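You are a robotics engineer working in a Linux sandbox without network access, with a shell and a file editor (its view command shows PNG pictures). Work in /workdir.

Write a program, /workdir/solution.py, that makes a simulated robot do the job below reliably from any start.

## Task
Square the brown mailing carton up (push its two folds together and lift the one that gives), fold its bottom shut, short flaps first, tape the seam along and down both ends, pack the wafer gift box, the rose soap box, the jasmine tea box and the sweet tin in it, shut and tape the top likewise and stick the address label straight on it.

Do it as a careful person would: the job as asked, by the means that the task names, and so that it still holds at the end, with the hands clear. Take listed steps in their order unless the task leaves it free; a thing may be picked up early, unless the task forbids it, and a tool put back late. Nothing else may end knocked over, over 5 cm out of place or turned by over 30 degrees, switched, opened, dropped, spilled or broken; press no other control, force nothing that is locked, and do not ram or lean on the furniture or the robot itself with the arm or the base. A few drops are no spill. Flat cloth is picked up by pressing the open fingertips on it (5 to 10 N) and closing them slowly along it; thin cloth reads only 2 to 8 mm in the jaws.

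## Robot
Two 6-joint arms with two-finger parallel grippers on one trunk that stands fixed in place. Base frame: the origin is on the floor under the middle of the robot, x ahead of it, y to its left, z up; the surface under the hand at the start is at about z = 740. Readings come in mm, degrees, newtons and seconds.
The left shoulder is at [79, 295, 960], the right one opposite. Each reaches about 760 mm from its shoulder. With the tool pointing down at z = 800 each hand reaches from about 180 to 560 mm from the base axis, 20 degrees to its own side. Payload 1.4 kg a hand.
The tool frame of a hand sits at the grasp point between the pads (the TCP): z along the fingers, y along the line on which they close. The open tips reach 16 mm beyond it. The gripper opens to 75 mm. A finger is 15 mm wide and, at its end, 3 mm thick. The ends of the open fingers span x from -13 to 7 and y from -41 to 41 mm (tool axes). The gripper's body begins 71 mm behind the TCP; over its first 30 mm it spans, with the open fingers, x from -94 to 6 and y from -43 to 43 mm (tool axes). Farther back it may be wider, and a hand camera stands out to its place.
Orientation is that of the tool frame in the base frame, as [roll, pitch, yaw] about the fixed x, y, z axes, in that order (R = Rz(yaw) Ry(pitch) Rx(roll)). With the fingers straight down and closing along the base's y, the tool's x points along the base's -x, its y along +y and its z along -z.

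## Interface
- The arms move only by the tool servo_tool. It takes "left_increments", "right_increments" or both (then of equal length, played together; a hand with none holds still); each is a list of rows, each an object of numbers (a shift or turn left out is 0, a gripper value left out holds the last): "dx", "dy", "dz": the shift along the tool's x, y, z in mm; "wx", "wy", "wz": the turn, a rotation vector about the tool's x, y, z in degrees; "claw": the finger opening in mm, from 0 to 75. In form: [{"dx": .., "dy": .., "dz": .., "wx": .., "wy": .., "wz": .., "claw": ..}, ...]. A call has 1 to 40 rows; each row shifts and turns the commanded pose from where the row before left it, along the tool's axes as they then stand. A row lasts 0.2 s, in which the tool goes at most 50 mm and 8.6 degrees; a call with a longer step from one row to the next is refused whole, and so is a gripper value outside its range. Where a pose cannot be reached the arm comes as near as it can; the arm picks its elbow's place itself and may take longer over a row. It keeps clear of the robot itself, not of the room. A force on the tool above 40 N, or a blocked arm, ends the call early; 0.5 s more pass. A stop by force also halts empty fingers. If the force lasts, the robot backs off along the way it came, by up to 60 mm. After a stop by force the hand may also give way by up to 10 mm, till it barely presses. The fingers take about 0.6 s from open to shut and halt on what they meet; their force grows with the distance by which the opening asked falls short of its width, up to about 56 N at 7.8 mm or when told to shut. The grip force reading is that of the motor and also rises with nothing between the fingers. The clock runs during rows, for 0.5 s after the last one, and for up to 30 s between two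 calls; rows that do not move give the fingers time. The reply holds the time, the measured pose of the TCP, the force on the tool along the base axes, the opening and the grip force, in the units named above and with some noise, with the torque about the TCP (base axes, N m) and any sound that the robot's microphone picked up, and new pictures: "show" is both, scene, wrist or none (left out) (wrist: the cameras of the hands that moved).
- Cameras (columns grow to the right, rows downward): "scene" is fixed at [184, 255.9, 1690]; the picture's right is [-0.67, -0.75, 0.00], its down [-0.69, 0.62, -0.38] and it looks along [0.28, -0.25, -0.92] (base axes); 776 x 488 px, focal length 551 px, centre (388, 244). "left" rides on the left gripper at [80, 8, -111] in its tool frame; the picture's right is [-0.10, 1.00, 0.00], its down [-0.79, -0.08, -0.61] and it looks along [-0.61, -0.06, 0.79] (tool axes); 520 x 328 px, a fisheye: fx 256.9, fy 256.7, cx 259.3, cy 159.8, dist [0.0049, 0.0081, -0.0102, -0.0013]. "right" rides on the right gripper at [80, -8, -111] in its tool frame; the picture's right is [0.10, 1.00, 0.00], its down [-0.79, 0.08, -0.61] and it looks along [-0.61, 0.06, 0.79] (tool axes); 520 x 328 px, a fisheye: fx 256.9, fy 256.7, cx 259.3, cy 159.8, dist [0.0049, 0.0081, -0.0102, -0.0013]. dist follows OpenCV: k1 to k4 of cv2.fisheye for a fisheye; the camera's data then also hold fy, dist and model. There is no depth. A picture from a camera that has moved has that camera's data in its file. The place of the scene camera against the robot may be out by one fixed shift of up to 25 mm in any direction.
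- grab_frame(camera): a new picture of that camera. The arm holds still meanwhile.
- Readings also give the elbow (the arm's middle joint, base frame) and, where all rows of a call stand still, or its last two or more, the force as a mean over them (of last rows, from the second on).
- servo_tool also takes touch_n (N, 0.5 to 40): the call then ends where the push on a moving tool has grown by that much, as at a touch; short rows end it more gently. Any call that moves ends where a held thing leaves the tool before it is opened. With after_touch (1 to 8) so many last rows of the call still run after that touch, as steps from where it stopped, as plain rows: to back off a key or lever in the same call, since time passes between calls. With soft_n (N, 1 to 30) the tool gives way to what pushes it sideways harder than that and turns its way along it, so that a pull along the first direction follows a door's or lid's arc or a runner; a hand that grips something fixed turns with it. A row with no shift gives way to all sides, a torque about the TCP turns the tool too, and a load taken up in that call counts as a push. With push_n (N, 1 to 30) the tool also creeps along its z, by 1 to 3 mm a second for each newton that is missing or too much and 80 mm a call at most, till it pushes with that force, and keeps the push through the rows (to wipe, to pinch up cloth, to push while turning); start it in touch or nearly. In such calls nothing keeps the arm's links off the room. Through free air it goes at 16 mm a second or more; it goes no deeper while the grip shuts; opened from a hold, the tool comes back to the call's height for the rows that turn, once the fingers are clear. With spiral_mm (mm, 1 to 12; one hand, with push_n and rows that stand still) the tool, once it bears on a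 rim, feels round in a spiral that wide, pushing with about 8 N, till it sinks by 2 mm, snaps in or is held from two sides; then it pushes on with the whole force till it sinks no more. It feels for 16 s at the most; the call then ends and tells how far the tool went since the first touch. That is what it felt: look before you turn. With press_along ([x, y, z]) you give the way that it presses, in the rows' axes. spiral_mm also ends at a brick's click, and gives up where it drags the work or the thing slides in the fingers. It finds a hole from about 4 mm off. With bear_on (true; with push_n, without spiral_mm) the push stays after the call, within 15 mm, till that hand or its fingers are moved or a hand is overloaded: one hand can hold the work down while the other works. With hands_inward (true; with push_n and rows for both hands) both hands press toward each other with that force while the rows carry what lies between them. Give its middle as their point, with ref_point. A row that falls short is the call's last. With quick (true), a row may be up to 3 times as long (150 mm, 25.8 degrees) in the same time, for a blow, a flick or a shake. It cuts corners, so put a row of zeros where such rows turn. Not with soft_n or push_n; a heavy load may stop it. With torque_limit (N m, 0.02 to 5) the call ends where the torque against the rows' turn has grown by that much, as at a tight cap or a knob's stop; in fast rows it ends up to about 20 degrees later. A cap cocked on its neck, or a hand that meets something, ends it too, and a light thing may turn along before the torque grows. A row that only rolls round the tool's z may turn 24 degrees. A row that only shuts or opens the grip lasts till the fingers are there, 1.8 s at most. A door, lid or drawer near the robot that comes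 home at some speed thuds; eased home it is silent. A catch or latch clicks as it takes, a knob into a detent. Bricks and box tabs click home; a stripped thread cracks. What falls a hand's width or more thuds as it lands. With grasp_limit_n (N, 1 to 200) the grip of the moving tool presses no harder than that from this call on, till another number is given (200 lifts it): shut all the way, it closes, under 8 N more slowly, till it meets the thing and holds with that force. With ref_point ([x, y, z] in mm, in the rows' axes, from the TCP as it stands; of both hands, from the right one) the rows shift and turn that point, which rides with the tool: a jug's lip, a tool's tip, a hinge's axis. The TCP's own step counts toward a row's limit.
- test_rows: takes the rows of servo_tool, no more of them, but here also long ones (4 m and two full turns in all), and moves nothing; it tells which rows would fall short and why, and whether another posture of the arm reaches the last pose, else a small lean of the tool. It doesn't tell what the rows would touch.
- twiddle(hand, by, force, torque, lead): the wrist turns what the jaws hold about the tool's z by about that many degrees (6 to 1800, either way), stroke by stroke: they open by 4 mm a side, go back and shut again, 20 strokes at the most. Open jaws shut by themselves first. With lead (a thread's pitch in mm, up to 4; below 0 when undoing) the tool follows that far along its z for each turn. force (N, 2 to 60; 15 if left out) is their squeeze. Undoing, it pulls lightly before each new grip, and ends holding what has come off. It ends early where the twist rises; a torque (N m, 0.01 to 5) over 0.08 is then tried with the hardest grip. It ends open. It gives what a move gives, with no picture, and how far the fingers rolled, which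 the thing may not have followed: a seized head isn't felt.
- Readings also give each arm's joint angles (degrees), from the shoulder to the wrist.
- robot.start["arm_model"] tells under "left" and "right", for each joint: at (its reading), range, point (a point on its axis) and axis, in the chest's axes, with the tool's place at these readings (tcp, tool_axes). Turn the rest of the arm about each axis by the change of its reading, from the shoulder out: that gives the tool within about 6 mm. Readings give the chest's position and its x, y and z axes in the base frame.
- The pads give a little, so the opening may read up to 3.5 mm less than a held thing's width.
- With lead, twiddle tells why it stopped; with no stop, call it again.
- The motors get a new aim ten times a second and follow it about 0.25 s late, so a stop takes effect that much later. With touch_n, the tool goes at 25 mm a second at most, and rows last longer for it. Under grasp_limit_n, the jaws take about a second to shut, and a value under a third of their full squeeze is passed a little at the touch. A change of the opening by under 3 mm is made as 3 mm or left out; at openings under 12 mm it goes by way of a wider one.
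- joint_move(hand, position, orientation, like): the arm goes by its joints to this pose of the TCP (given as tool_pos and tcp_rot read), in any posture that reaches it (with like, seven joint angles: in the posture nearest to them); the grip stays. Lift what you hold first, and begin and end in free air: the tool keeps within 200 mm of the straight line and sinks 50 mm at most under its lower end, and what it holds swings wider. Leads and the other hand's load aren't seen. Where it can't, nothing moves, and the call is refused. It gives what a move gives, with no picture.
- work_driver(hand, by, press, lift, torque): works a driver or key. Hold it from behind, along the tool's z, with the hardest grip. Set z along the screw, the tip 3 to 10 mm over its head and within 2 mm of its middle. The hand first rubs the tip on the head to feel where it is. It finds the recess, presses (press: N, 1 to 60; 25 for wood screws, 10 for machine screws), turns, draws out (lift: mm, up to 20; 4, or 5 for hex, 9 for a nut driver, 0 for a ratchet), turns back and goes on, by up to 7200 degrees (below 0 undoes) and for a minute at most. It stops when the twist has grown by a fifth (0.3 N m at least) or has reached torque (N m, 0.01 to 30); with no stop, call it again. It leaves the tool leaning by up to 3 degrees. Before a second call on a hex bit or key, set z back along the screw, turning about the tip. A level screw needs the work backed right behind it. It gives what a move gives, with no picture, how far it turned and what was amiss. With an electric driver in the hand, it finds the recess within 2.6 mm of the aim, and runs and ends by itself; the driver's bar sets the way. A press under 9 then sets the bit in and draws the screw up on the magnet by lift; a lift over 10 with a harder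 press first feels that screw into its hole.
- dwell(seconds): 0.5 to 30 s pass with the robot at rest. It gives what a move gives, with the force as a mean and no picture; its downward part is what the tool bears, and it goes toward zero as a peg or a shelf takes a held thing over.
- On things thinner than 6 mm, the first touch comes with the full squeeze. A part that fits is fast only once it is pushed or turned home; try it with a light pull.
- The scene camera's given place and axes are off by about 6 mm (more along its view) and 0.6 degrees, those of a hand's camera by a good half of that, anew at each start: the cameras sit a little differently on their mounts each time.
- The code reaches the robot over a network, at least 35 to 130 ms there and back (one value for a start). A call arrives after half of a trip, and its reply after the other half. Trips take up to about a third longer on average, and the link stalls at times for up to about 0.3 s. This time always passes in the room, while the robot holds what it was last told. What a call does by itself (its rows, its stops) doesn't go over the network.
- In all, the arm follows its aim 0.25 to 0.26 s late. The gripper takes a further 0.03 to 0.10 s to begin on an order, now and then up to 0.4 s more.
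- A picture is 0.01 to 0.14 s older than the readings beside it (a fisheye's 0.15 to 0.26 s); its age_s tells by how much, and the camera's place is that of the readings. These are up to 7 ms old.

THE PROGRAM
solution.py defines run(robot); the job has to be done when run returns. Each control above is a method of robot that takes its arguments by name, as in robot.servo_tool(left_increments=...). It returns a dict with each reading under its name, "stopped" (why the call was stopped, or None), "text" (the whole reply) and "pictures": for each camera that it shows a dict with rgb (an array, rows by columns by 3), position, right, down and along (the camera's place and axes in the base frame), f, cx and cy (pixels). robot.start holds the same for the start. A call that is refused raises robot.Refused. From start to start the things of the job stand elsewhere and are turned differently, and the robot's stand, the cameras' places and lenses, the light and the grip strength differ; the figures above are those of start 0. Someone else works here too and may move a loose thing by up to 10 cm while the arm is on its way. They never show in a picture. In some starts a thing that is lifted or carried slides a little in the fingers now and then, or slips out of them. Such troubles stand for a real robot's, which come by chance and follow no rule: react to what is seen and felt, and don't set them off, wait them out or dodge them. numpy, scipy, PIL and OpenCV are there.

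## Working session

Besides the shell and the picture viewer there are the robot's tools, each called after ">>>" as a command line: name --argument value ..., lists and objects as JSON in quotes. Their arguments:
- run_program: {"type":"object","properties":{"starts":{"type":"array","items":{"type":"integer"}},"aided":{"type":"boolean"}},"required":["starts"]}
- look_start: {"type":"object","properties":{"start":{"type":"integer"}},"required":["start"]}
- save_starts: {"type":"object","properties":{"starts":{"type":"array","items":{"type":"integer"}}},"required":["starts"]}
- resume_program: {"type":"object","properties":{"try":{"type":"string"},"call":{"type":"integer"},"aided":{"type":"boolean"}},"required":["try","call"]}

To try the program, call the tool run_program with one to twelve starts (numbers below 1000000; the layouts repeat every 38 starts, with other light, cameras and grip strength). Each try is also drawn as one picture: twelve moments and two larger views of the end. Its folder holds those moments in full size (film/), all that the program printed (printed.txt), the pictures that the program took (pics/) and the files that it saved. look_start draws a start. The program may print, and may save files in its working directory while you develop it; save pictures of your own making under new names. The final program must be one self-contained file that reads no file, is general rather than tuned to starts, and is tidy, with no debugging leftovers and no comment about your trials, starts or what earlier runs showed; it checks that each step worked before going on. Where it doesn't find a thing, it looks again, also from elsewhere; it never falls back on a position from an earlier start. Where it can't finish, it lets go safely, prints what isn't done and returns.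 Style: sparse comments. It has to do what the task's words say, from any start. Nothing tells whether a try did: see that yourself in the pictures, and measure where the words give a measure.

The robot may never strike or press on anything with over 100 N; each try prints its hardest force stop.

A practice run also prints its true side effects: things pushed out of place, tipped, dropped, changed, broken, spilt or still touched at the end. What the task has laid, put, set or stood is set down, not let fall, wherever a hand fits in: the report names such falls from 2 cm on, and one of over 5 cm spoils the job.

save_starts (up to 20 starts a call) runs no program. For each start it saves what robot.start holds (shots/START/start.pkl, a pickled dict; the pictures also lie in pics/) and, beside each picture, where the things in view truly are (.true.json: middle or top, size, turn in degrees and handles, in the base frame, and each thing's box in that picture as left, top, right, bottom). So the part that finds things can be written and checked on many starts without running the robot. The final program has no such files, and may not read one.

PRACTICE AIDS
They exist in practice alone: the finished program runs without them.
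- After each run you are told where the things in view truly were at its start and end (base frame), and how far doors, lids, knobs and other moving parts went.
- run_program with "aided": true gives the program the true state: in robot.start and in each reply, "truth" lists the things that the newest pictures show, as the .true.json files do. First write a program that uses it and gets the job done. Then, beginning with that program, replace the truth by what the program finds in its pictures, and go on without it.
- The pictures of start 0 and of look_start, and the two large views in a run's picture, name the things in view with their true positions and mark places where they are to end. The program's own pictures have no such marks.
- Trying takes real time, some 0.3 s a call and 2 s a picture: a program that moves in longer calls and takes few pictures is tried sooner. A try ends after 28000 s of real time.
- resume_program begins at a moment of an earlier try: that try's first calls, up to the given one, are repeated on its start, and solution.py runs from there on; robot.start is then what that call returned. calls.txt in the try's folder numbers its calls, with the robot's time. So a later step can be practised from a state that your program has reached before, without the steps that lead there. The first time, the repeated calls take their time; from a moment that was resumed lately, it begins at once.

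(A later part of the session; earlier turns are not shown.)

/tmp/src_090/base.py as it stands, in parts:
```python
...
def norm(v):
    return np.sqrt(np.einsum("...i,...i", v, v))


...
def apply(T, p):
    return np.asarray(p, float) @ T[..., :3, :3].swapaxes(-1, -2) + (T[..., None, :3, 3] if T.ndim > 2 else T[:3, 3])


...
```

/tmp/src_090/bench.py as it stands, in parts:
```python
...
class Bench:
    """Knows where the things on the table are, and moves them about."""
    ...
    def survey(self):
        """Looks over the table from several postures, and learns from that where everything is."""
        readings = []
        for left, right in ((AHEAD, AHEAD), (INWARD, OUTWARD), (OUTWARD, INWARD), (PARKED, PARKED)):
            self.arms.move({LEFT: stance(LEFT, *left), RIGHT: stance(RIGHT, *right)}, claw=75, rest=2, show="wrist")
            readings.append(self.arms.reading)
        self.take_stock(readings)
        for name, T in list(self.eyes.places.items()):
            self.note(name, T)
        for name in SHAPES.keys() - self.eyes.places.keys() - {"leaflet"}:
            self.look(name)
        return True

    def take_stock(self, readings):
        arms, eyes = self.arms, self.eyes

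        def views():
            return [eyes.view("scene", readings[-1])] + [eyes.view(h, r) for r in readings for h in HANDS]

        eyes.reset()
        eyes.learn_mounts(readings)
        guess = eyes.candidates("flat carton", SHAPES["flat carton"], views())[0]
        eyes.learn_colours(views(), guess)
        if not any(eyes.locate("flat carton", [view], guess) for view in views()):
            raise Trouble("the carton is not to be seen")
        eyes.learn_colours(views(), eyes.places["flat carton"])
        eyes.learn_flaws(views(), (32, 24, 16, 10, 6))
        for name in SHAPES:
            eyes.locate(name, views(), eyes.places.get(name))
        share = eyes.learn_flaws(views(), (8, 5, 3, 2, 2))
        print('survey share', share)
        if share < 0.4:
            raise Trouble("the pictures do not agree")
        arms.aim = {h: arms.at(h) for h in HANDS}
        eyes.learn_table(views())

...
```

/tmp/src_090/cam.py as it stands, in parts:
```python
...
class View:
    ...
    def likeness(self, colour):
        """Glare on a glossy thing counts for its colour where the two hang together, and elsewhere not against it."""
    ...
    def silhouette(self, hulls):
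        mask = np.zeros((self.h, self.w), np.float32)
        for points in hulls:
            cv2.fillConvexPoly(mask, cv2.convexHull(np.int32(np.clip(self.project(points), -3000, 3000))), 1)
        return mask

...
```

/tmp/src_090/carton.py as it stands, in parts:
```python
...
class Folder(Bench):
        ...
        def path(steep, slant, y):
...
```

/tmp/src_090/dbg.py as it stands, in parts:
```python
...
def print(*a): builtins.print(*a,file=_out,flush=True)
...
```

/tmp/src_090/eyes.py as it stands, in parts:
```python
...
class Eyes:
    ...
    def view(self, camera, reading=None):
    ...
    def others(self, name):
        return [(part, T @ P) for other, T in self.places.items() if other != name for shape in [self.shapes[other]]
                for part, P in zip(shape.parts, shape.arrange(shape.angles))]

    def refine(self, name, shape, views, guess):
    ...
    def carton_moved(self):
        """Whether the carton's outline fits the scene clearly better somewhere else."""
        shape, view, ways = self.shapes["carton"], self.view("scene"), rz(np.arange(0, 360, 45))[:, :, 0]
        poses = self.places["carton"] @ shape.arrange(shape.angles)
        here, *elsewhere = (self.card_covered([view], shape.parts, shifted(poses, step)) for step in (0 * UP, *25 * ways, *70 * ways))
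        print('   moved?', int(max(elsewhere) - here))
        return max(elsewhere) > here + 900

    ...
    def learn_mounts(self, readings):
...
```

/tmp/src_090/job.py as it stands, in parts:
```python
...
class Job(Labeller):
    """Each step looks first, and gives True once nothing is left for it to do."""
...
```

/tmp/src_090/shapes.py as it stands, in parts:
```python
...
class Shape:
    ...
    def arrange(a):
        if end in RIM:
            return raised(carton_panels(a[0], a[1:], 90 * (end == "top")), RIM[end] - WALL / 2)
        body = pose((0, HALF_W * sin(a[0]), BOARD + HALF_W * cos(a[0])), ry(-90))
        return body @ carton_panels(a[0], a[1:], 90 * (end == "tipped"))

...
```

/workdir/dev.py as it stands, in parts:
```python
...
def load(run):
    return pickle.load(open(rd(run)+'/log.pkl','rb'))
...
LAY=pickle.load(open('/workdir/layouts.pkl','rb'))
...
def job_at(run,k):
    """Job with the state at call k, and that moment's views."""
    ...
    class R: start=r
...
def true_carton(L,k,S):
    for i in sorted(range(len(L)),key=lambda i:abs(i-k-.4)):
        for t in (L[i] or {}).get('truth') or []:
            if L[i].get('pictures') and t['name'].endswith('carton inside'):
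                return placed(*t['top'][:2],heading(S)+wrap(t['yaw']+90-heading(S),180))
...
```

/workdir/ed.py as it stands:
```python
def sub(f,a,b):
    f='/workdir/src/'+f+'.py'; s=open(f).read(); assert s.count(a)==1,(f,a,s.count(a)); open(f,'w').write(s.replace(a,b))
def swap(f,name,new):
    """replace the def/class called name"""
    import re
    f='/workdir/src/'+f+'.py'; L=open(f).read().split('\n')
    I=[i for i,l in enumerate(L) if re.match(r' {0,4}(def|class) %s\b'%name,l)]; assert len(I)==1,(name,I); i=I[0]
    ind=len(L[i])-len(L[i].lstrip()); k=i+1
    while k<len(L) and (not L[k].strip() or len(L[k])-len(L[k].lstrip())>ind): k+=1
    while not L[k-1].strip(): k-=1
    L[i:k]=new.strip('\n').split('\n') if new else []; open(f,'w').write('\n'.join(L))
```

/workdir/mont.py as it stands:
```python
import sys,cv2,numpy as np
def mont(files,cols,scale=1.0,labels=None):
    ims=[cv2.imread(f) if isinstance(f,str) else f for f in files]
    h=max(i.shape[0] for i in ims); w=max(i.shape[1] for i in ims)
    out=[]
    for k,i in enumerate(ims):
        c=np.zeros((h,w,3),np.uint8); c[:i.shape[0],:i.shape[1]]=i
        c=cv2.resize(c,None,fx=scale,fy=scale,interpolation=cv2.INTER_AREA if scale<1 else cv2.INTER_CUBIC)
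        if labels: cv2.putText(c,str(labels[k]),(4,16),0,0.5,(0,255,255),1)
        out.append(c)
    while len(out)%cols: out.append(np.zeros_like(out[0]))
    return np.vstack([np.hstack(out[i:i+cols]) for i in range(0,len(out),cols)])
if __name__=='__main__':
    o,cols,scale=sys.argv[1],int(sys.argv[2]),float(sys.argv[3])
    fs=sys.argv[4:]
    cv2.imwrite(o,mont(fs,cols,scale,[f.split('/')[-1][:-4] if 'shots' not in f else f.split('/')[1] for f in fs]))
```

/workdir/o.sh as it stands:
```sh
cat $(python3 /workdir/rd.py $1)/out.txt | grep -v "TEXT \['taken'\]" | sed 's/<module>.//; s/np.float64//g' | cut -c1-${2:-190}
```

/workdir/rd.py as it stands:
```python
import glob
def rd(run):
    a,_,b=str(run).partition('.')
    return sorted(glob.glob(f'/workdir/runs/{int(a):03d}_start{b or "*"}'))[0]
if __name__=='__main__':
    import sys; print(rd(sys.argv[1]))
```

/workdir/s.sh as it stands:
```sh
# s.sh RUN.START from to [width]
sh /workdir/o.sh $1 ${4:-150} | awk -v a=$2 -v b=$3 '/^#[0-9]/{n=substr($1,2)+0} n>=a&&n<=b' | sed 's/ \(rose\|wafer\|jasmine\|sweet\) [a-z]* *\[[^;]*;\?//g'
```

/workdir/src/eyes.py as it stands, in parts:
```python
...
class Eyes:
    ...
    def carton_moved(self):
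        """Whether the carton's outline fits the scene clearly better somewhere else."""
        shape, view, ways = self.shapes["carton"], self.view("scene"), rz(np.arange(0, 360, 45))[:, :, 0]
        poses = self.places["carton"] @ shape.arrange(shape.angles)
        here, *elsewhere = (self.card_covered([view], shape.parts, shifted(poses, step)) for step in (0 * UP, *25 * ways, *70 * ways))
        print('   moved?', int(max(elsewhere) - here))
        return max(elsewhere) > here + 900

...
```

View /workdir/v/a.png

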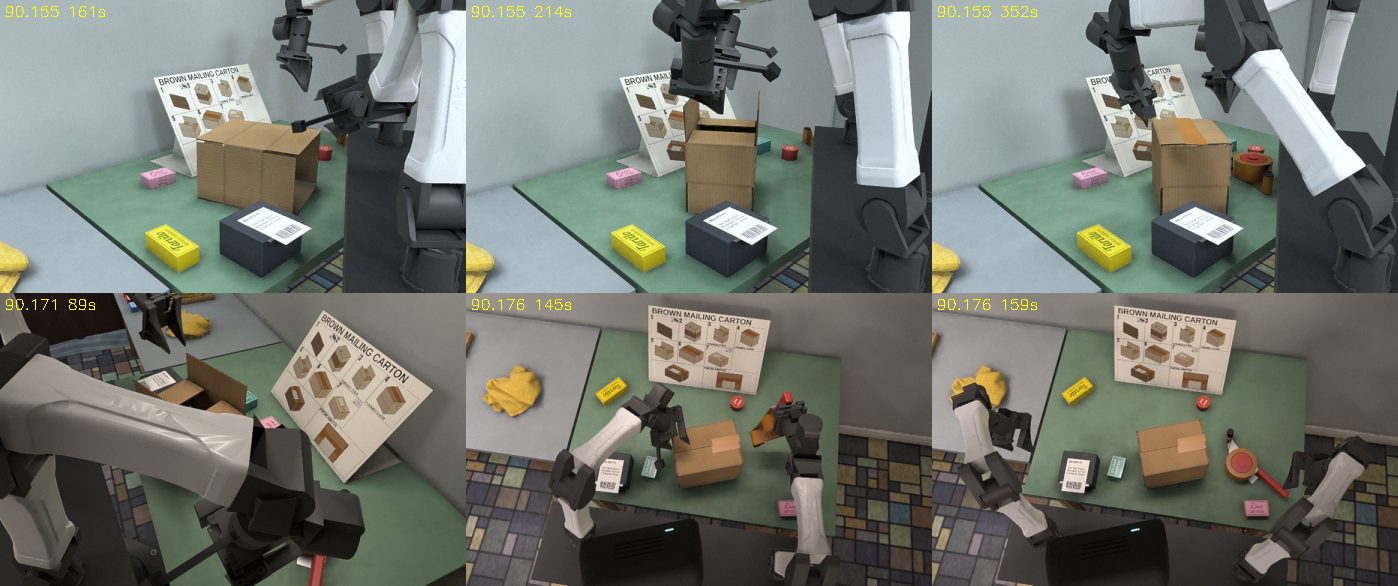

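```bash
cd /workdir && cat > /tmp/e.py <<'E'
from ed import *
sub('eyes','''        poses = self.places["carton"] @ shape.arrange(shape.angles)
        here,''','''        poses = self.places["carton"] @ shape.arrange(shape.angles)
        view.clear *= 1 - view.silhouette(apply(T, part.corners) for part, T in self.others("carton"))
        here,''')
E
python3 - < /tmp/e.py; cat > /tmp/mv.py <<'E'
from dev import *
import re,io,contextlib
for run in sys.argv[1:]:
    L=load(run); import dev; dev.load=lambda r,L=L:L
    call=0; out=[]
    for line in open(rd(run)+'/out.txt'):
        m=re.match(r'#(\d+)',line)
        if m: call=int(m.group(1))
        if 'moved?' in line:
            j,V=dev.job_at(run,call+1); s=io.StringIO()
            with contextlib.redirect_stdout(s): j.eyes.carton_moved()
            out.append('%s>%s'%(line.split()[1],s.getvalue().split()[1]))
    print(run,*out)
E
python3 - 90.155 90.171 90.176 90.117 < /tmp/mv.py; grep -l "not where it was" runs/08*/out.txt
```

```text
90.155 1789>538 1841>612 2364>1412 2095>1203 1430>653 1450>632 1173>502 1916>1107 1120>621 1926>904 1936>867 1546>824 1789>1015 1842>1058
90.171 0>0 283>474 1616>405 1745>631 986>986 609>346 296>244 306>306 239>239 0>0 520>269 80>-94 41>140 486>590 28>28 50>-36 205>122 251>84 0>0 367>367 216>216 470>470 264>264 267>219 158>158 622>445 0>0
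90.176 -1659>-1547 -1378>-1392 -2877>-2819 1078>1078 -2161>-2161 -1750>-1750 -1371>-1371 -1850>-1850 -2235>-2235 -1571>-1571 -1155>-1155 -972>-972 -1793>-1793 -1822>-1822 -1646>-1646 -1112>-1112 -992>-992 -746>-746 -2176>-2176 -1858>-1858 -1714>-1714 -1806>-1806 -1730>-1730 -1834>-1834 -2007>-2007 -1236>-1236
90.117 -947>-968 -8>-180 -111>-401 -37>-360 -622>-275 -492>-499 -1014>-990 -246>-525 -58>-243 -160>-517 -227>-70 -228>-99 -235>-422 -930>-806 -85>-370 -181>-44 -240>-81 -371>-445 -45>-360 -113>-351 -375>-599 -521>-472 -977>-947 -141>-394 -288>-507 -114>-409 -527>-461
runs/084_start164/out.txt
runs/087_start165/out.txt
runs/089_start101/out.txt
runs/089_start155/out.txt
```

```bash
cd /workdir && cat src/cam.py | head -90; cat > /tmp/v.py <<'E'
from dev import *
I=[]
for run,k in (('90.155',214),('90.155',352),('90.171',89)):
    j,V=job_at(run,k); v=V['scene']; sh=j.eyes.shapes['carton']; P=j.eyes.places['carton']@sh.arrange(sh.angles)
    b=np.maximum(v.likeness('card'),v.likeness('tape')); s=v.silhouette([apply(T,p.corners) for p,T in zip(sh.parts,P)])
    I.append(cv2.resize(np.uint8(np.dstack([(1-v.clear)*200,b*255,s*160])),None,fx=.6,fy=.6)); print(j.eyes.gain['scene']*100)
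cv2.imwrite('v/a.png',np.hstack(I))
E
python3 - < /tmp/v.py
```

```text
# ---------------------------------------------------------------- pictures

# Hue and its tolerance in degrees, range of saturation, range of brightness.
COLOURS = {"card": (31, 11, 0.27, 0.85, 0.1, 2), "tape": (33, 15, 0.22, 2, 0.12, 2),
           "table": (112, 36, 0.1, 0.5, 0.12, 2), "red": (6, 12, 0.28, 2, 0.15, 2),
           "yellow": (55, 11, 0.45, 2, 0.15, 2), "pink": (-20, 30, 0.09, 0.5, 0.2, 2),
           "teal": (170, 22, 0.14, 2, 0.1, 2), "white": (0, 999, -1, 0.14, 0.66, 2),
           "paper": (32, 24, 0.04, 0.2, 0.64, 2), "grey": (0, 999, -1, 0.17, -1, 0.5),
           "dark": (0, 999, -1, 2, -1, 0.33), "black": (0, 999, -1, 2, -1, 0.25),
           "shiny red": (9, 15, 0.27, 2, 0.15, 2), "steel": (0, 999, -1, 0.11, 0.25, 2)}
GLOSSY = ("yellow", "pink", "teal")


class View:
    """A picture with its camera; T takes camera axes (right, down, along) to the base frame."""

    def __init__(self, pic, gain=1.0):
        self.rgb = np.float32(pic["rgb"] * (gain / 255))
        u, _, vt = np.linalg.svd(np.column_stack([pic["right"], pic["down"], pic["along"]]))
        self.T = self.given = pose(pic["position"], u @ vt)
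        self.f = vec(pic["f"], pic.get("fy", pic["f"]))
        self.c = vec(pic["cx"], pic["cy"])
        self.k = np.array(pic["dist"], float) if pic.get("model") == "fisheye" else None
        self.h, self.w = self.rgb.shape[:2]
        self.hsv = cv2.cvtColor(cv2.GaussianBlur(self.rgb, (0, 0), 0.7), cv2.COLOR_RGB2HSV)
        self.clear = np.ones((self.h, self.w), np.float32)
        if self.k is not None:
            self.clear[norm(np.indices((self.w, self.h)).T - self.c) > 272] = 0
        self.maps = {}

    def bent(self, t):
        k, t2 = self.k, t * t
        return t * (1 + t2 * (k[0] + t2 * (k[1] + t2 * (k[2] + t2 * k[3]))))

    def pixels(self, c):
        if self.k is None:
            return c[..., :2] / np.maximum(c[..., 2:], 1e-3) * self.f + self.c
        r = np.maximum(np.hypot(c[..., 0], c[..., 1]), 1e-9)
        t = np.arctan2(r, c[..., 2])
        d = self.bent(np.minimum(t, 1.3)) + np.maximum(t - 1.3, 0)
        return c[..., :2] * (d / r)[..., None] * self.f + self.c

    def project(self, p):
        return self.pixels(apply(inv(self.T), p))

    def rays(self, px):
        n = (np.asarray(px, float) - self.c) / self.f
        if self.k is None:
            return unit(np.concatenate([n, np.ones(n.shape[:-1] + (1,))], -1))
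        grid = np.linspace(0, 1.35, 400)
        t = np.interp(norm(n), self.bent(grid), grid)[..., None]
        return np.concatenate([unit(n) * np.sin(t), np.cos(t)], -1)

    def likeness(self, colour):
        """Glare on a glossy thing counts for its colour where the two hang together, and elsewhere not against it."""
        if colour not in self.maps:
            hue, spread, s_low, s_high, v_low, v_high = COLOURS[colour]
            h, s, v = np.moveaxis(self.hsv, -1, 0)
            paled = np.maximum(v / 0.6 * (colour in GLOSSY), 1)
            inside = [(spread - np.abs(wrap(h - hue))) / 6, (s * paled - s_low) / 0.06, (s_high - s) / 0.06,
                      (v - v_low) / 0.06, (v_high - v) / 0.06]
            like = np.clip(np.min(inside, 0) + 0.5, 0, 1)
            if colour in GLOSSY:
                glare = (v > 0.62) & ((s < 0.17 * v * v) | (inside[0] > 0) & (s < s_low + 0.03))
                patches = ndimage.label(glare | (like > 0.5))[0].ravel()
                tinted = np.bincount(patches, like.ravel() > 0.7) > 0.12 * np.bincount(patches)
                like = np.maximum(like, glare * np.where(tinted[patches].reshape(v.shape), 1, 0.34 * (v > 0.8)))
            self.maps[colour] = np.float32(like)
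        return self.maps[colour]

    def silhouette(self, hulls):
        mask = np.zeros((self.h, self.w), np.float32)
        for points in hulls:
            cv2.fillConvexPoly(mask, cv2.convexHull(np.int32(np.clip(self.project(points), -3000, 3000))), 1)
        return mask

    def hide_part(self, part):
        rays = self.rays(np.indices((self.w // 4, self.h // 4)).T * 4 + 1.5) @ self.T[:3, :3].T
        self.clear *= cv2.resize(np.float32(np.isinf(part.hit(self.T[:3, 3], rays))), (self.w, self.h))

    def hide_balls(self, middles, radii):
        for p, r in zip(apply(inv(self.T), middles), radii):
            if p[2] > 0.3 * norm(p):
                at = np.clip(self.pixels(p), -3000, 3000)
                cv2.circle(self.clear, (int(at[0]), int(at[1])), int(self.f[0] * (r + 5) / max(p[2], r)), 0, -1)

    def evidence(self, colour, points):
        """From 1 where the points show the colour to -0.5 where they do not; 0 where they are hidden."""
[112.4 102.   96.3]
[112.4 102.   96.3]
[100. 100. 100.]
```

View /workdir/v/a.png

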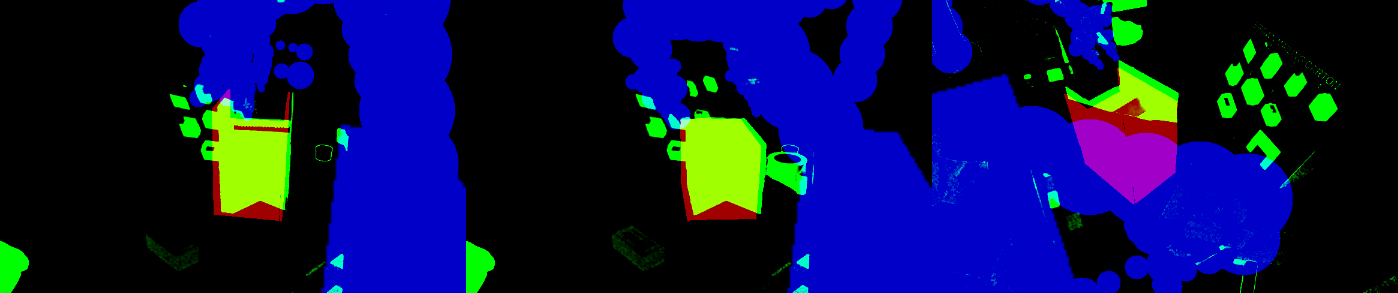

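```bash
cd /workdir && sed -n 90,220p src/cam.py; cat sv.py | head -50
```

```text
        """From 1 where the points show the colour to -0.5 where they do not; 0 where they are hidden."""
        px = self.project(points)
        return (1.5 * sample(self.likeness(colour), px) - 0.5) * sample(self.clear, px)


def sample(image, px):
    flat = np.float32(np.clip(px, -9, 3000)).reshape(-1, 2)
    padded = np.resize(flat, (len(flat) // 512 + 1, 512, 2))
    values = cv2.remap(image, padded, None, cv2.INTER_LINEAR).reshape((-1,) + image.shape[2:])
    return values[:len(flat)].reshape(px.shape[:-1] + image.shape[2:])


class Prism:
    """A convex part of a thing: an outline in its own x-y plane, drawn out along z."""

    def __init__(self, outline, low, high, colour, rings=(0, 1), uprights=True, only=None):
        outline, n = np.array(outline, float), len(outline)
        ring = [np.c_[outline, np.full(n, z)] for z in (low, high)]
        sides = unit(np.cross(np.roll(ring[0], -1, 0) - ring[0], UP))
        self.colour, self.corners = colour, np.vstack(ring)
        self.normals = np.vstack([sides, -UP, UP])
        self.offsets = np.r_[(sides * ring[0]).sum(1), -low, high]
        edges = [(ring[k][i], ring[k][(i + 1) % n], (i, n + k)) for k in rings for i in only or range(n)]
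        edges += [(ring[0][i], ring[1][i], ((i - 1) % n, i)) for i in range(n * uprights)]
        points = [(a + (b - a) * (i + 0.5) / count, unit(b - a), faces) for a, b, faces in edges
                  for count in [int(norm(b - a) / 8 + 0.3)] for i in range(count)]
        self.points, self.tangents, self.faces = (np.array([p[k] for p in points]) for k in range(3))

    def hit(self, origin, rays):
        """How far the rays, in the part's own axes, go before they enter it."""
        rate, room = rays @ self.normals.T, self.offsets - self.normals @ origin
        rate = np.where(np.abs(rate) < 1e-9, 1e-9, rate)
        t = room / rate
        enter, leave = np.where(rate < 0, t, 0).max(-1), np.where(rate >= 0, t, 1e9).min(-1)
        return np.where(enter < leave, enter, np.inf)


def slab(low, high, colour, **edges):
    (a, b, c), (x, y, z) = low, high
    return Prism([(a, b), (x, b), (x, y), (a, y)], c, z, colour, **edges)


def drum(middle, radius, low, high, colour, **edges):
    turn = np.linspace(0, 360, int(radius * 0.6) + 3, endpoint=False)
    return Prism(np.c_[cos(turn), sin(turn)] * radius + middle[:2], low, high, colour, **edges)


def visible_edges(view, parts, poses, others=()):
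    """Points on the edges that the view shows: part, point and tangent in its axes, ray, way out, on the outline."""
    to_camera, found = inv(view.T) @ poses, []
    for i, (part, T) in enumerate(zip(parts, to_camera)):
        if len(part.points):
            front = (part.normals @ inv(T)[:3, 3] > part.offsets)[part.faces].sum(1)
            sharp = part.normals[part.faces].prod(1).sum(1) < 0.5
            k = (front == 1) | (front == 2) & sharp
            p = apply(T, part.points[k])
            out = unit(np.cross(part.tangents[k] @ T[:3, :3].T, p))
            out *= np.where(out @ apply(T, part.corners.mean(0)) > 0, -1, 1)[:, None]
            found.append((np.full(k.sum(), i), part.points[k], part.tangents[k], p, out, front[k] == 1))
    index, points, tangents, p, out, outline = map(np.concatenate, zip(*found))
    beside, keep = unit(unit(p) + out * 1.5 / view.f[0]), p[:, 2] > 0.3 * norm(p)
    colours = np.array([part.colour for part in parts])[index]
    for i, (part, T) in enumerate([*zip(parts, poses), *others]):
        C = inv(T) @ view.T
        depth = np.where(index == i, np.inf, part.hit(C[:3, 3], beside @ C[:3, :3].T))
        keep &= depth > norm(p) + 8
        outline &= np.isinf(depth) | (colours != part.colour)
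    return [a[keep] for a in (index, points, tangents, unit(p), out, outline, colours)]


def find_edges(view, parts, poses, reach, others=()):
    """Looks for the model's edges within reach pixels: by colour from afar, by contrast from near."""
    index, points, tangents, rays, out, outline, colours = visible_edges(view, parts, poses, others)
    step = 0.5 if reach < 4 else 1.0
    s = np.arange(-reach - 3, reach + 3.01, step)
    px = view.pixels(rays[:, None] + out[:, None] * s[:, None] / view.f[0])
    like = np.zeros(px.shape[:2])
    for colour in set(colours):
        like[colours == colour] = sample(view.likeness(colour), px[colours == colour])
    k = int(3 / step)
    clear = ndimage.minimum_filter1d(sample(view.clear, px), 2 * k + 1)[:, k:-k] > 0.9
    s, rows = s[k:-k], np.arange(len(px))
    if reach < 4:
        rgb = sum(sample(view.rgb, view.pixels(rays[:, None] + (out[:, None] * np.r_[s[0] - 1, s[0] - 0.5, s, s[-1] + 0.5, s[-1] + 1][:, None]
                                                                + np.cross(rays, out)[:, None] * a) / view.f[0])) for a in (-1.5, 0, 1.5)) / 3
        change = rgb[:, 4:] - rgb[:, :-4]
        strength = norm(change - 0.6 * change.mean(-1, keepdims=True)) / (rgb.mean((1, 2))[:, None] + 0.1) * 8
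        score = strength * clear * (like[:, 1:1 - 2 * k] > 0.3) * (1 - 0.5 * (s / reach) ** 2)
    else:
        smooth = ndimage.uniform_filter1d(like, 3)
        strength = smooth[:, 1:-5] - smooth[:, 5:-1]
        score = strength * clear * outline[:, None] * (1 - 0.35 * np.abs(s / reach))
    peak = np.clip(score.argmax(1), 1, len(s) - 2)
    peak = np.clip(peak - 1 + np.stack([strength[rows, peak + d] for d in (-1, 0, 1)]).argmax(0), 1, len(s) - 2)
    a, b, c = (strength[rows, peak + d] for d in (-1, 0, 1))
    offset = s[peak] + step * np.clip((a - c) / np.minimum(2 * (a - 2 * b + c), -1e-6), -1, 1)
    good = (score.max(1) > 0.45) & (b >= np.maximum(a, c))
    seen = unit(rays + out * offset[:, None] / view.f[0])
    expected = int((clear[:, len(s) // 2] & (outline | good)).sum())
    return (index[good], points[good], tangents[good], seen[good] * view.f[0]), expected


def edge_errors(edges, to_camera):
    index, points, tangents, seen = edges
    T = to_camera[index]
    p = np.einsum("nij,nj->ni", T[:, :3, :3], points) + T[:, :3, 3]
    return (unit(np.cross(np.einsum("nij,nj->ni", T[:, :3, :3], tangents), p)) * seen).sum(1)


def softened(errors, scale):
    return np.sign(errors) * np.sqrt(np.log1p((errors / scale) ** 2))


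def fit(views, parts, place, start, leeway, reaches=(14, 8, 5, 3, 2), cameras=None, others=()):
    """Varies the numbers that place the parts, and perhaps the cameras, till the edges lie on those in the pictures.
    Gives the numbers, the count of edge points that agree, and their share of those that should show."""
    start, leeway = vec(*start), vec(*leeway)
    u = np.zeros(len(start))
    cameras = cameras or (lambda x: [v.T for v in views])

    def errors(u):
        x = start + u * leeway
        poses = place(x)
        return np.concatenate([edge_errors(e, inv(T) @ poses) for e, T in zip(edges, cameras(x))])

    for reach in reaches:
        poses = place(start + u * leeway)
        edges, expected = zip(*[find_edges(v, parts, poses, reach, others) for v in views])
        u = least_squares(lambda u: np.r_[softened(errors(u), 0.2 + reach / 4), 2 * u], u, max_nfev=4).x
        for v, T in zip(views, cameras(start + u * leeway)):
            v.T = T
# survey stress test: sv.py part seed strength
exec(open('dev.py').read())
import builtins,re
part,seed,K=int(sys.argv[1]),int(sys.argv[2]),float(sys.argv[3]); lines=[]
def print(*a): lines.append(' '.join(map(str,a)))
runs={}
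for d in sorted(glob.glob('runs/0*_start*')):
    s=int(d.split('start')[1]); r='%d.%d'%(int(d[5:8]),s)
    if os.path.exists(d+'/out.txt') and re.search(r'^#4 \S*survey',open(d+'/out.txt').read(),re.M) and os.path.exists(d+'/log.pkl'): runs[s]=r
    elif not os.path.exists(d+'/out.txt') and os.path.exists(f'shots/{s}') and s>37 and len(os.listdir(d+'/pics'))>40: runs[s]=r
for s,r in sorted(runs.items())[part::2]:
    if len(sys.argv)>4 and str(s) not in sys.argv[4:]: continue
    if os.path.exists(rd(r)+'/log.pkl'):
        L=load(r); R=[dict(x,pictures=dict(x['pictures'])) for x in L[1:5]]; R[-1]['pictures'].update(L[5]['pictures'])
        class F: start=L[0]
        j=Job(F); j.arms.reading=R[-1]
    else: j,R=clean_survey(r)
    rng=np.random.default_rng(seed*1000+s); G={c:np.exp(K*(rng.normal(0,.05,3)+rng.normal(0,.15)+rng.normal(0,.04)*vec(1,0,-1))) for c in('scene',*HANDS)}
    for x in R:
        for c,p in x['pictures'].items(): x['pictures'][c]=dict(p,rgb=np.uint8(np.clip(p['rgb']*G[c],0,255)))
    lines.clear()
    try: j.take_stock(R)
    except Trouble as t: builtins.print(r,'TROUBLE',t); continue
    e={n:int(norm((j.eyes.places[n]-T)[:2,3])) if n in j.eyes.places else 999 for n,T in LAY[s%38].items() if n!='table'}
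    builtins.print(r,lines[-1][13:17],*['%s=%d'%(n,v) for n,v in e.items() if v>(25 if n=='leaflet' else 9)],end=' | ',flush=True)
```

```bash
cd /workdir && cat > /tmp/e.py <<'E'
from ed import *
sub('bench','''        readings = []
        for left, right in''','''        self.eyes.view("scene")
        readings = [self.arms.reading]
        for left, right in''')
sub('bench','''            return [eyes.view("scene", readings[-1])] + [eyes.view(h, r) for r in readings for h in HANDS]''','''            return [eyes.view("scene", readings[k]) for k in (0, -1)] + [eyes.view(h, r) for r in readings[1:] for h in HANDS]''')
sub('bench','''eyes.learn_mounts(readings)''','''eyes.learn_mounts(readings[1:])''')
E
cp src/bench.py /tmp/bench_old.py; python3 - < /tmp/e.py; cat > sv2.py <<'E'
# scene calibration check: sv2.py part old|new [starts]: error of scene-only carton fixes later in the run
exec(open('dev.py').read())
import builtins,re
part,old=int(sys.argv[1]),sys.argv[2]=='old'; lines=[]
if old:
    ns=dict(globals()); exec(open('/tmp/bench_old.py').read(),ns); ns['print']=lambda *a:None; Bench.take_stock=ns['Bench'].take_stock
def print(*a): lines.append(' '.join(map(str,a)))
runs={}
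for d in sorted(glob.glob('runs/0[89]*_start*')):
    s=int(d.split('start')[1]); r='%d.%d'%(int(d[5:8]),s)
    if os.path.exists(d+'/out.txt') and re.search(r'^#4 \S*survey',open(d+'/out.txt').read(),re.M) and os.path.exists(d+'/log.pkl'): runs[s]=r
for s,r in sorted(runs.items())[part::2] if part<2 else runs.items():
    if len(sys.argv)>3 and str(s) not in sys.argv[3:]: continue
    L=load(r); R=[dict(x,pictures=dict(x['pictures'])) for x in L[0:5]]; R[-1]['pictures'].update(L[5]['pictures'])
    class F: start=L[0]
    j=Job(F); j.arms.reading=R[-1]; lines.clear()
    try: j.take_stock(R[old:])
    except Trouble as t: builtins.print(r,'TROUBLE',t); continue
    e={n:int(norm((j.eyes.places[n]-T)[:2,3])) if n in j.eyes.places else 999 for n,T in LAY[s%38].items() if n!='table'}
    E=[]
    for end in ('bottom','top'):
        ks=[k for k,x in enumerate(L) if x and 'scene' in (x.get('pictures') or {}) and x.get('state',{}).get('shape') and x['state']['shape'][0][0][0]==end and x['state']['shape'][1][1]>80 and 'left_tool_pos' in L[k-1] and L[k-1]['left_tool_pos'][1]>400 and L[k-1]['right_tool_pos'][1]<-400 and L[k-1]['right_tool_pos'][2]>960]
        for k in ks[1:2]:
            j2,V=job_at(r,k); v=V['scene']; v.T=v.given@j.eyes.askew['scene']; S=j2.eyes.places['carton']; C=true_carton(L,k,S)
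            if C is not None: f=j2.eyes.refine('carton',j2.eyes.shapes['carton'],[v],C); E.append(np.int_((f['T']-C)[:2,3]))
    builtins.print(r,*E,*['%s=%d'%(n,v) for n,v in e.items() if v>(25 if n=='leaflet' else 9)],end=' | ',flush=True)
E
export OMP_NUM_THREADS=1; S="155 171 117 167 184 176 103 182"; (python3 - 2 old $S < sv2.py > /tmp/o1 2>&1 &  python3 - 2 new $S < sv2.py > /tmp/o2 2>&1; wait); cat /tmp/o1; echo; cat /tmp/o2
```

```text
89.103 [5 5] [ 28 -10] | 90.155 [ -4 -24] gun=999 | 89.182 [4 0] [10 28] | 90.117 [5 3] [ 9 -4] gun=999 | 90.167 [ 4 -3] [ 39 -20] | 90.171 [15 35] [12 35] | 90.176 [ 2 -5] [17 -9] | 90.184 [3 0] [12 34] | 
89.103 [ 1 -5] [ 27 -18] | 90.155 [ 2 -3] gun=999 | 89.182 [4 3] [ 9 31] | 90.117 [4 3] [ 8 -3] gun=999 | 90.167 [ 3 -3] [ 38 -21] | 90.171 [4 0] [2 6] | 90.176 [ 2 -5] [13 -9] | 90.184 [4 1] [12 34] | 
```

```bash
cd /workdir && export OMP_NUM_THREADS=1; sed -i "s/for end in ('bottom','top')/for end in ('bottom',)/" sv2.py; time (python3 - 0 new < sv2.py > /tmp/o1 2>&1 &  python3 - 1 new < sv2.py > /tmp/o2 2>&1; wait); cat /tmp/o1; echo; cat /tmp/o2; echo; sh s.sh 090.167 244 262 170 | grep -v "    T "; sh s.sh 090.117 90 101 170 | grep -v "    T "
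```

```text
84.39 [4 0] | 89.101 [3 0] | 87.105 [ 4 -3] | 89.113 [3 2] | 87.124 [ 2 -2] | 84.128 [2 0] | 84.130 [3 0] | 87.135 [3 7] | 84.142 [ 5 -6] wafer gift box=13 rose soap box=13 jasmine tea box=11 sweet tin=10 feeder=11 gun=10 | 89.148 [1 1] | 90.158 [ 3 -2] | 84.164 [  1 -27] feeder=10 | 90.167 [ 3 -3] | 90.171 [4 0] | 90.179 [6 5] | 90.184 [4 1] | 84.186 [1 1] | 
87.100 [ 3 -3] | 89.103 [ 1 -5] | 89.111 [2 4] | 90.117 [4 3] gun=999 | 87.125 [2 3] | 89.129 [-1  0] | 89.132 [2 2] | 87.136 [-1  1] | 90.147 [2 4] | 90.155 [ 2 -3] gun=999 | 90.163 [5 4] | 89.165 [ 2 -3] | 87.169 [4 1] | 90.176 [ 2 -5] | 89.182 [4 3] | 84.185 [0 5] | 
#246 hover/travel r t 433.8 [ 607 -434  864] e [-2 -7  5] F [ 3.2 -1.7  1.1] op 74.9
   gun [(88, 0.7, 38, 0), (86, 0.69, 38, 0)] [ 621 -352] 113 []
#249 bring/pick r t 435.7 [ 611 -433  835] e [-2 -8  5] F [-2.   0.5  0.3] op 61.9
#250 pick/settle r t 437.1 [ 610 -431  795] e [-3 -7  6] F [ 4.6 -2.1 -0.3] op 61.9
#251 pick/settle r t 438.1 [ 612 -432  790] e [-1 -8  6] F [-3.2  0.9  0.4] op 61.9
#252 pick/grip r t 439.6 [ 617 -431  799] e [ 4 -7 14] F [-0.3 -0.2  1.6] op 33.9
#253 bring/pick r t 440.6 [ 615 -430  802] e [ 2 -5  7] F [-6.3  3.3 -3.4] op 33.9
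#254 bring/put r t 443.8 [ 570 -386  812] e [13 -8 18] F [-0.1  0.2 -2.3] op 33.9
#255 bring/put r t 445.6 [ 564 -386  806] e [ 7 -9 19] F [ 1.4 -0.9  2.7] op 33.9
#256 put/grip r t 447.1 [ 564 -387  806] e [  7 -10  19] F [ 0.5  0.1 -0.1] op 61.9
  TEXT ["right hand out of reach, approached as far as the arm can: row 1 (row 1: the arm can't take that pose from this posture; short by 0.0 mm and 4.0 degrees)"]
=== TROUBLE in seal: a pose was out of reach [bring/put/grip] at call 256
#257 let_go/let_go r t 448.0 [ 561 -384  799] e [-8  1 -2] F [-3.1 -0.9  1.8] op 61.9
   chose back off 12.0 T(560,-374,884,62) (1, 0.0s)
#258 let_go/let_go r t 449.8 [ 544 -369  874] e [-16   5 -11] F [ 4.2  0.  -1.3] op 61.9
#259 let_go/let_go l t 450.6 [293 420 974] e [-5 -1 -3] F [ 0.2  0.7 -0.6] op 74.9
#260 park/travel r t 454.8 [ 285 -424  962] e [-15  -4 -18] F [ 1.7 -2.1  0.6] op 74.9
#261 park/travel r t 455.8 [ 294 -431  976] e [ -6 -11  -4] F [-1.5  0.9  0.2] op 74.9
=== 4 seal ['bottom'] round at call 263
   carton [(558, 0.84, 115, 1), (579, 0.82, 115, 0), (419, 0.65, 102, 10)] [440 -30] 20 [-2 88 90 87 89]
   tape left [20 21 20 21 18 21 22 22 22 22 22 22 22 22 23 22]
   tape right [ 0  0  0  0 20 17 18 17 16 16 16 16 16 15 16 24]
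   gun [(176, 0.68, 50, 1), (175, 0.68, 51, 1), (174, 0.68, 50, 1)] [ 626 -345] 60 []
   wafer gift box [(134, 0.95, 94, 0)] [675 319] 9 []
   rose soap box [(54, 0.93, 49, 0)] [695  53] 80 []
   jasmine tea box [(95, 0.98, 97, 0)] [727 166] -27 []
  
   feeder [(240, 0.89, 79, 0)] [420 364] 30 []
   carton [(561, 0.83, 115, 0)] [440 -30] 20 [-3 88 90 87 89]
   gun [(175, 0.68, 51, 0), (174, 0.68, 51, 0), (174, 0.68, 51, 0)] [ 626 -345] 60 []
   shift gun right  cost 0.1 [ 626 -345] 60 -> [ 633 -352] -14 z [ 0.2  0.  -1. ]
#90 square_up/travel l t 156.7 [392  33 818] e [-4 -4  1] F [-1.   0.1 -0.5] op 3.8
#91 square_up/travel r t 158.2 [ 332 -374  820] e [-6 -1  2] F [ 0.6 -0.7  1.1] op 15.5
   flat carton [(286, 0.77, 105, 0)] [380 -90] -8 []
#95 steps/square_up l t 159.5 [395  33 770] e [-2 -5  2] F [ 1.5 -1.   1.4] op 3.8
#95 steps/square_up r t 159.5 [ 330 -373  773] e [-8 -1  2] F [0.6 1.5 0.9] op 15.5
#96 steps/square_up l t 161.1 [394  35 756] e [ 0 -9 10] F [-1.2  1.7  6.7] op 3.8
#96 steps/square_up r t 161.1 [ 331 -374  759] e [-7  2  8] F [-1.2  0.2  4.1] op 15.5
#97 steps/square_up l t 163.0 [392  16 756] e [1 8 3] F [-0.7  5.7  2.8] op 3.4
#97 steps/square_up r t 163.0 [ 333 -358  760] e [ -7 -16   2] F [ 0.3 -6.6  2.9] op 14.9
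#98 steps/square_up l t 165.6 [392  14 757] e [  5  54 -21] F [ 2.5 15.1  4.6] op 2.5
#98 steps/square_up r t 165.6 [ 338 -345  830] e [ -2 -62 -17] F [ -3.  -16.9   2.2] op 13.9
level {'left': (-0.3545023296743466), 'right': (-0.042816883719410725)} gave 15.688553001355558
#99 steps/square_up l t 169.0 [392  34 810] e [-5 -3 -6] F [-0.8  0.2 -0.6] op 3.8
#99 steps/square_up r t 169.0 [ 330 -372  816] e [-8  1 -3] F [ 0.6 -0.3 -1.3] op 15.5
=== TROUBLE in square_up: the carton did not give [] at call 99
#100 let_go/let_go r t 169.7 [ 330 -371  816] e [-7  2  0] F [-1.9  1.3  0.3] op 15.5
   chose back off 17.8 T(335,-379,909,171) (1, 0.0s)
#101 let_go/let_go r t 171.5 [ 332 -378  907] e [-4  2 -3] F [ 0.1  0.6 -0.5] op 15.5
real	6m0.151s
user	10m43.031s
sys	0m30.728s
```

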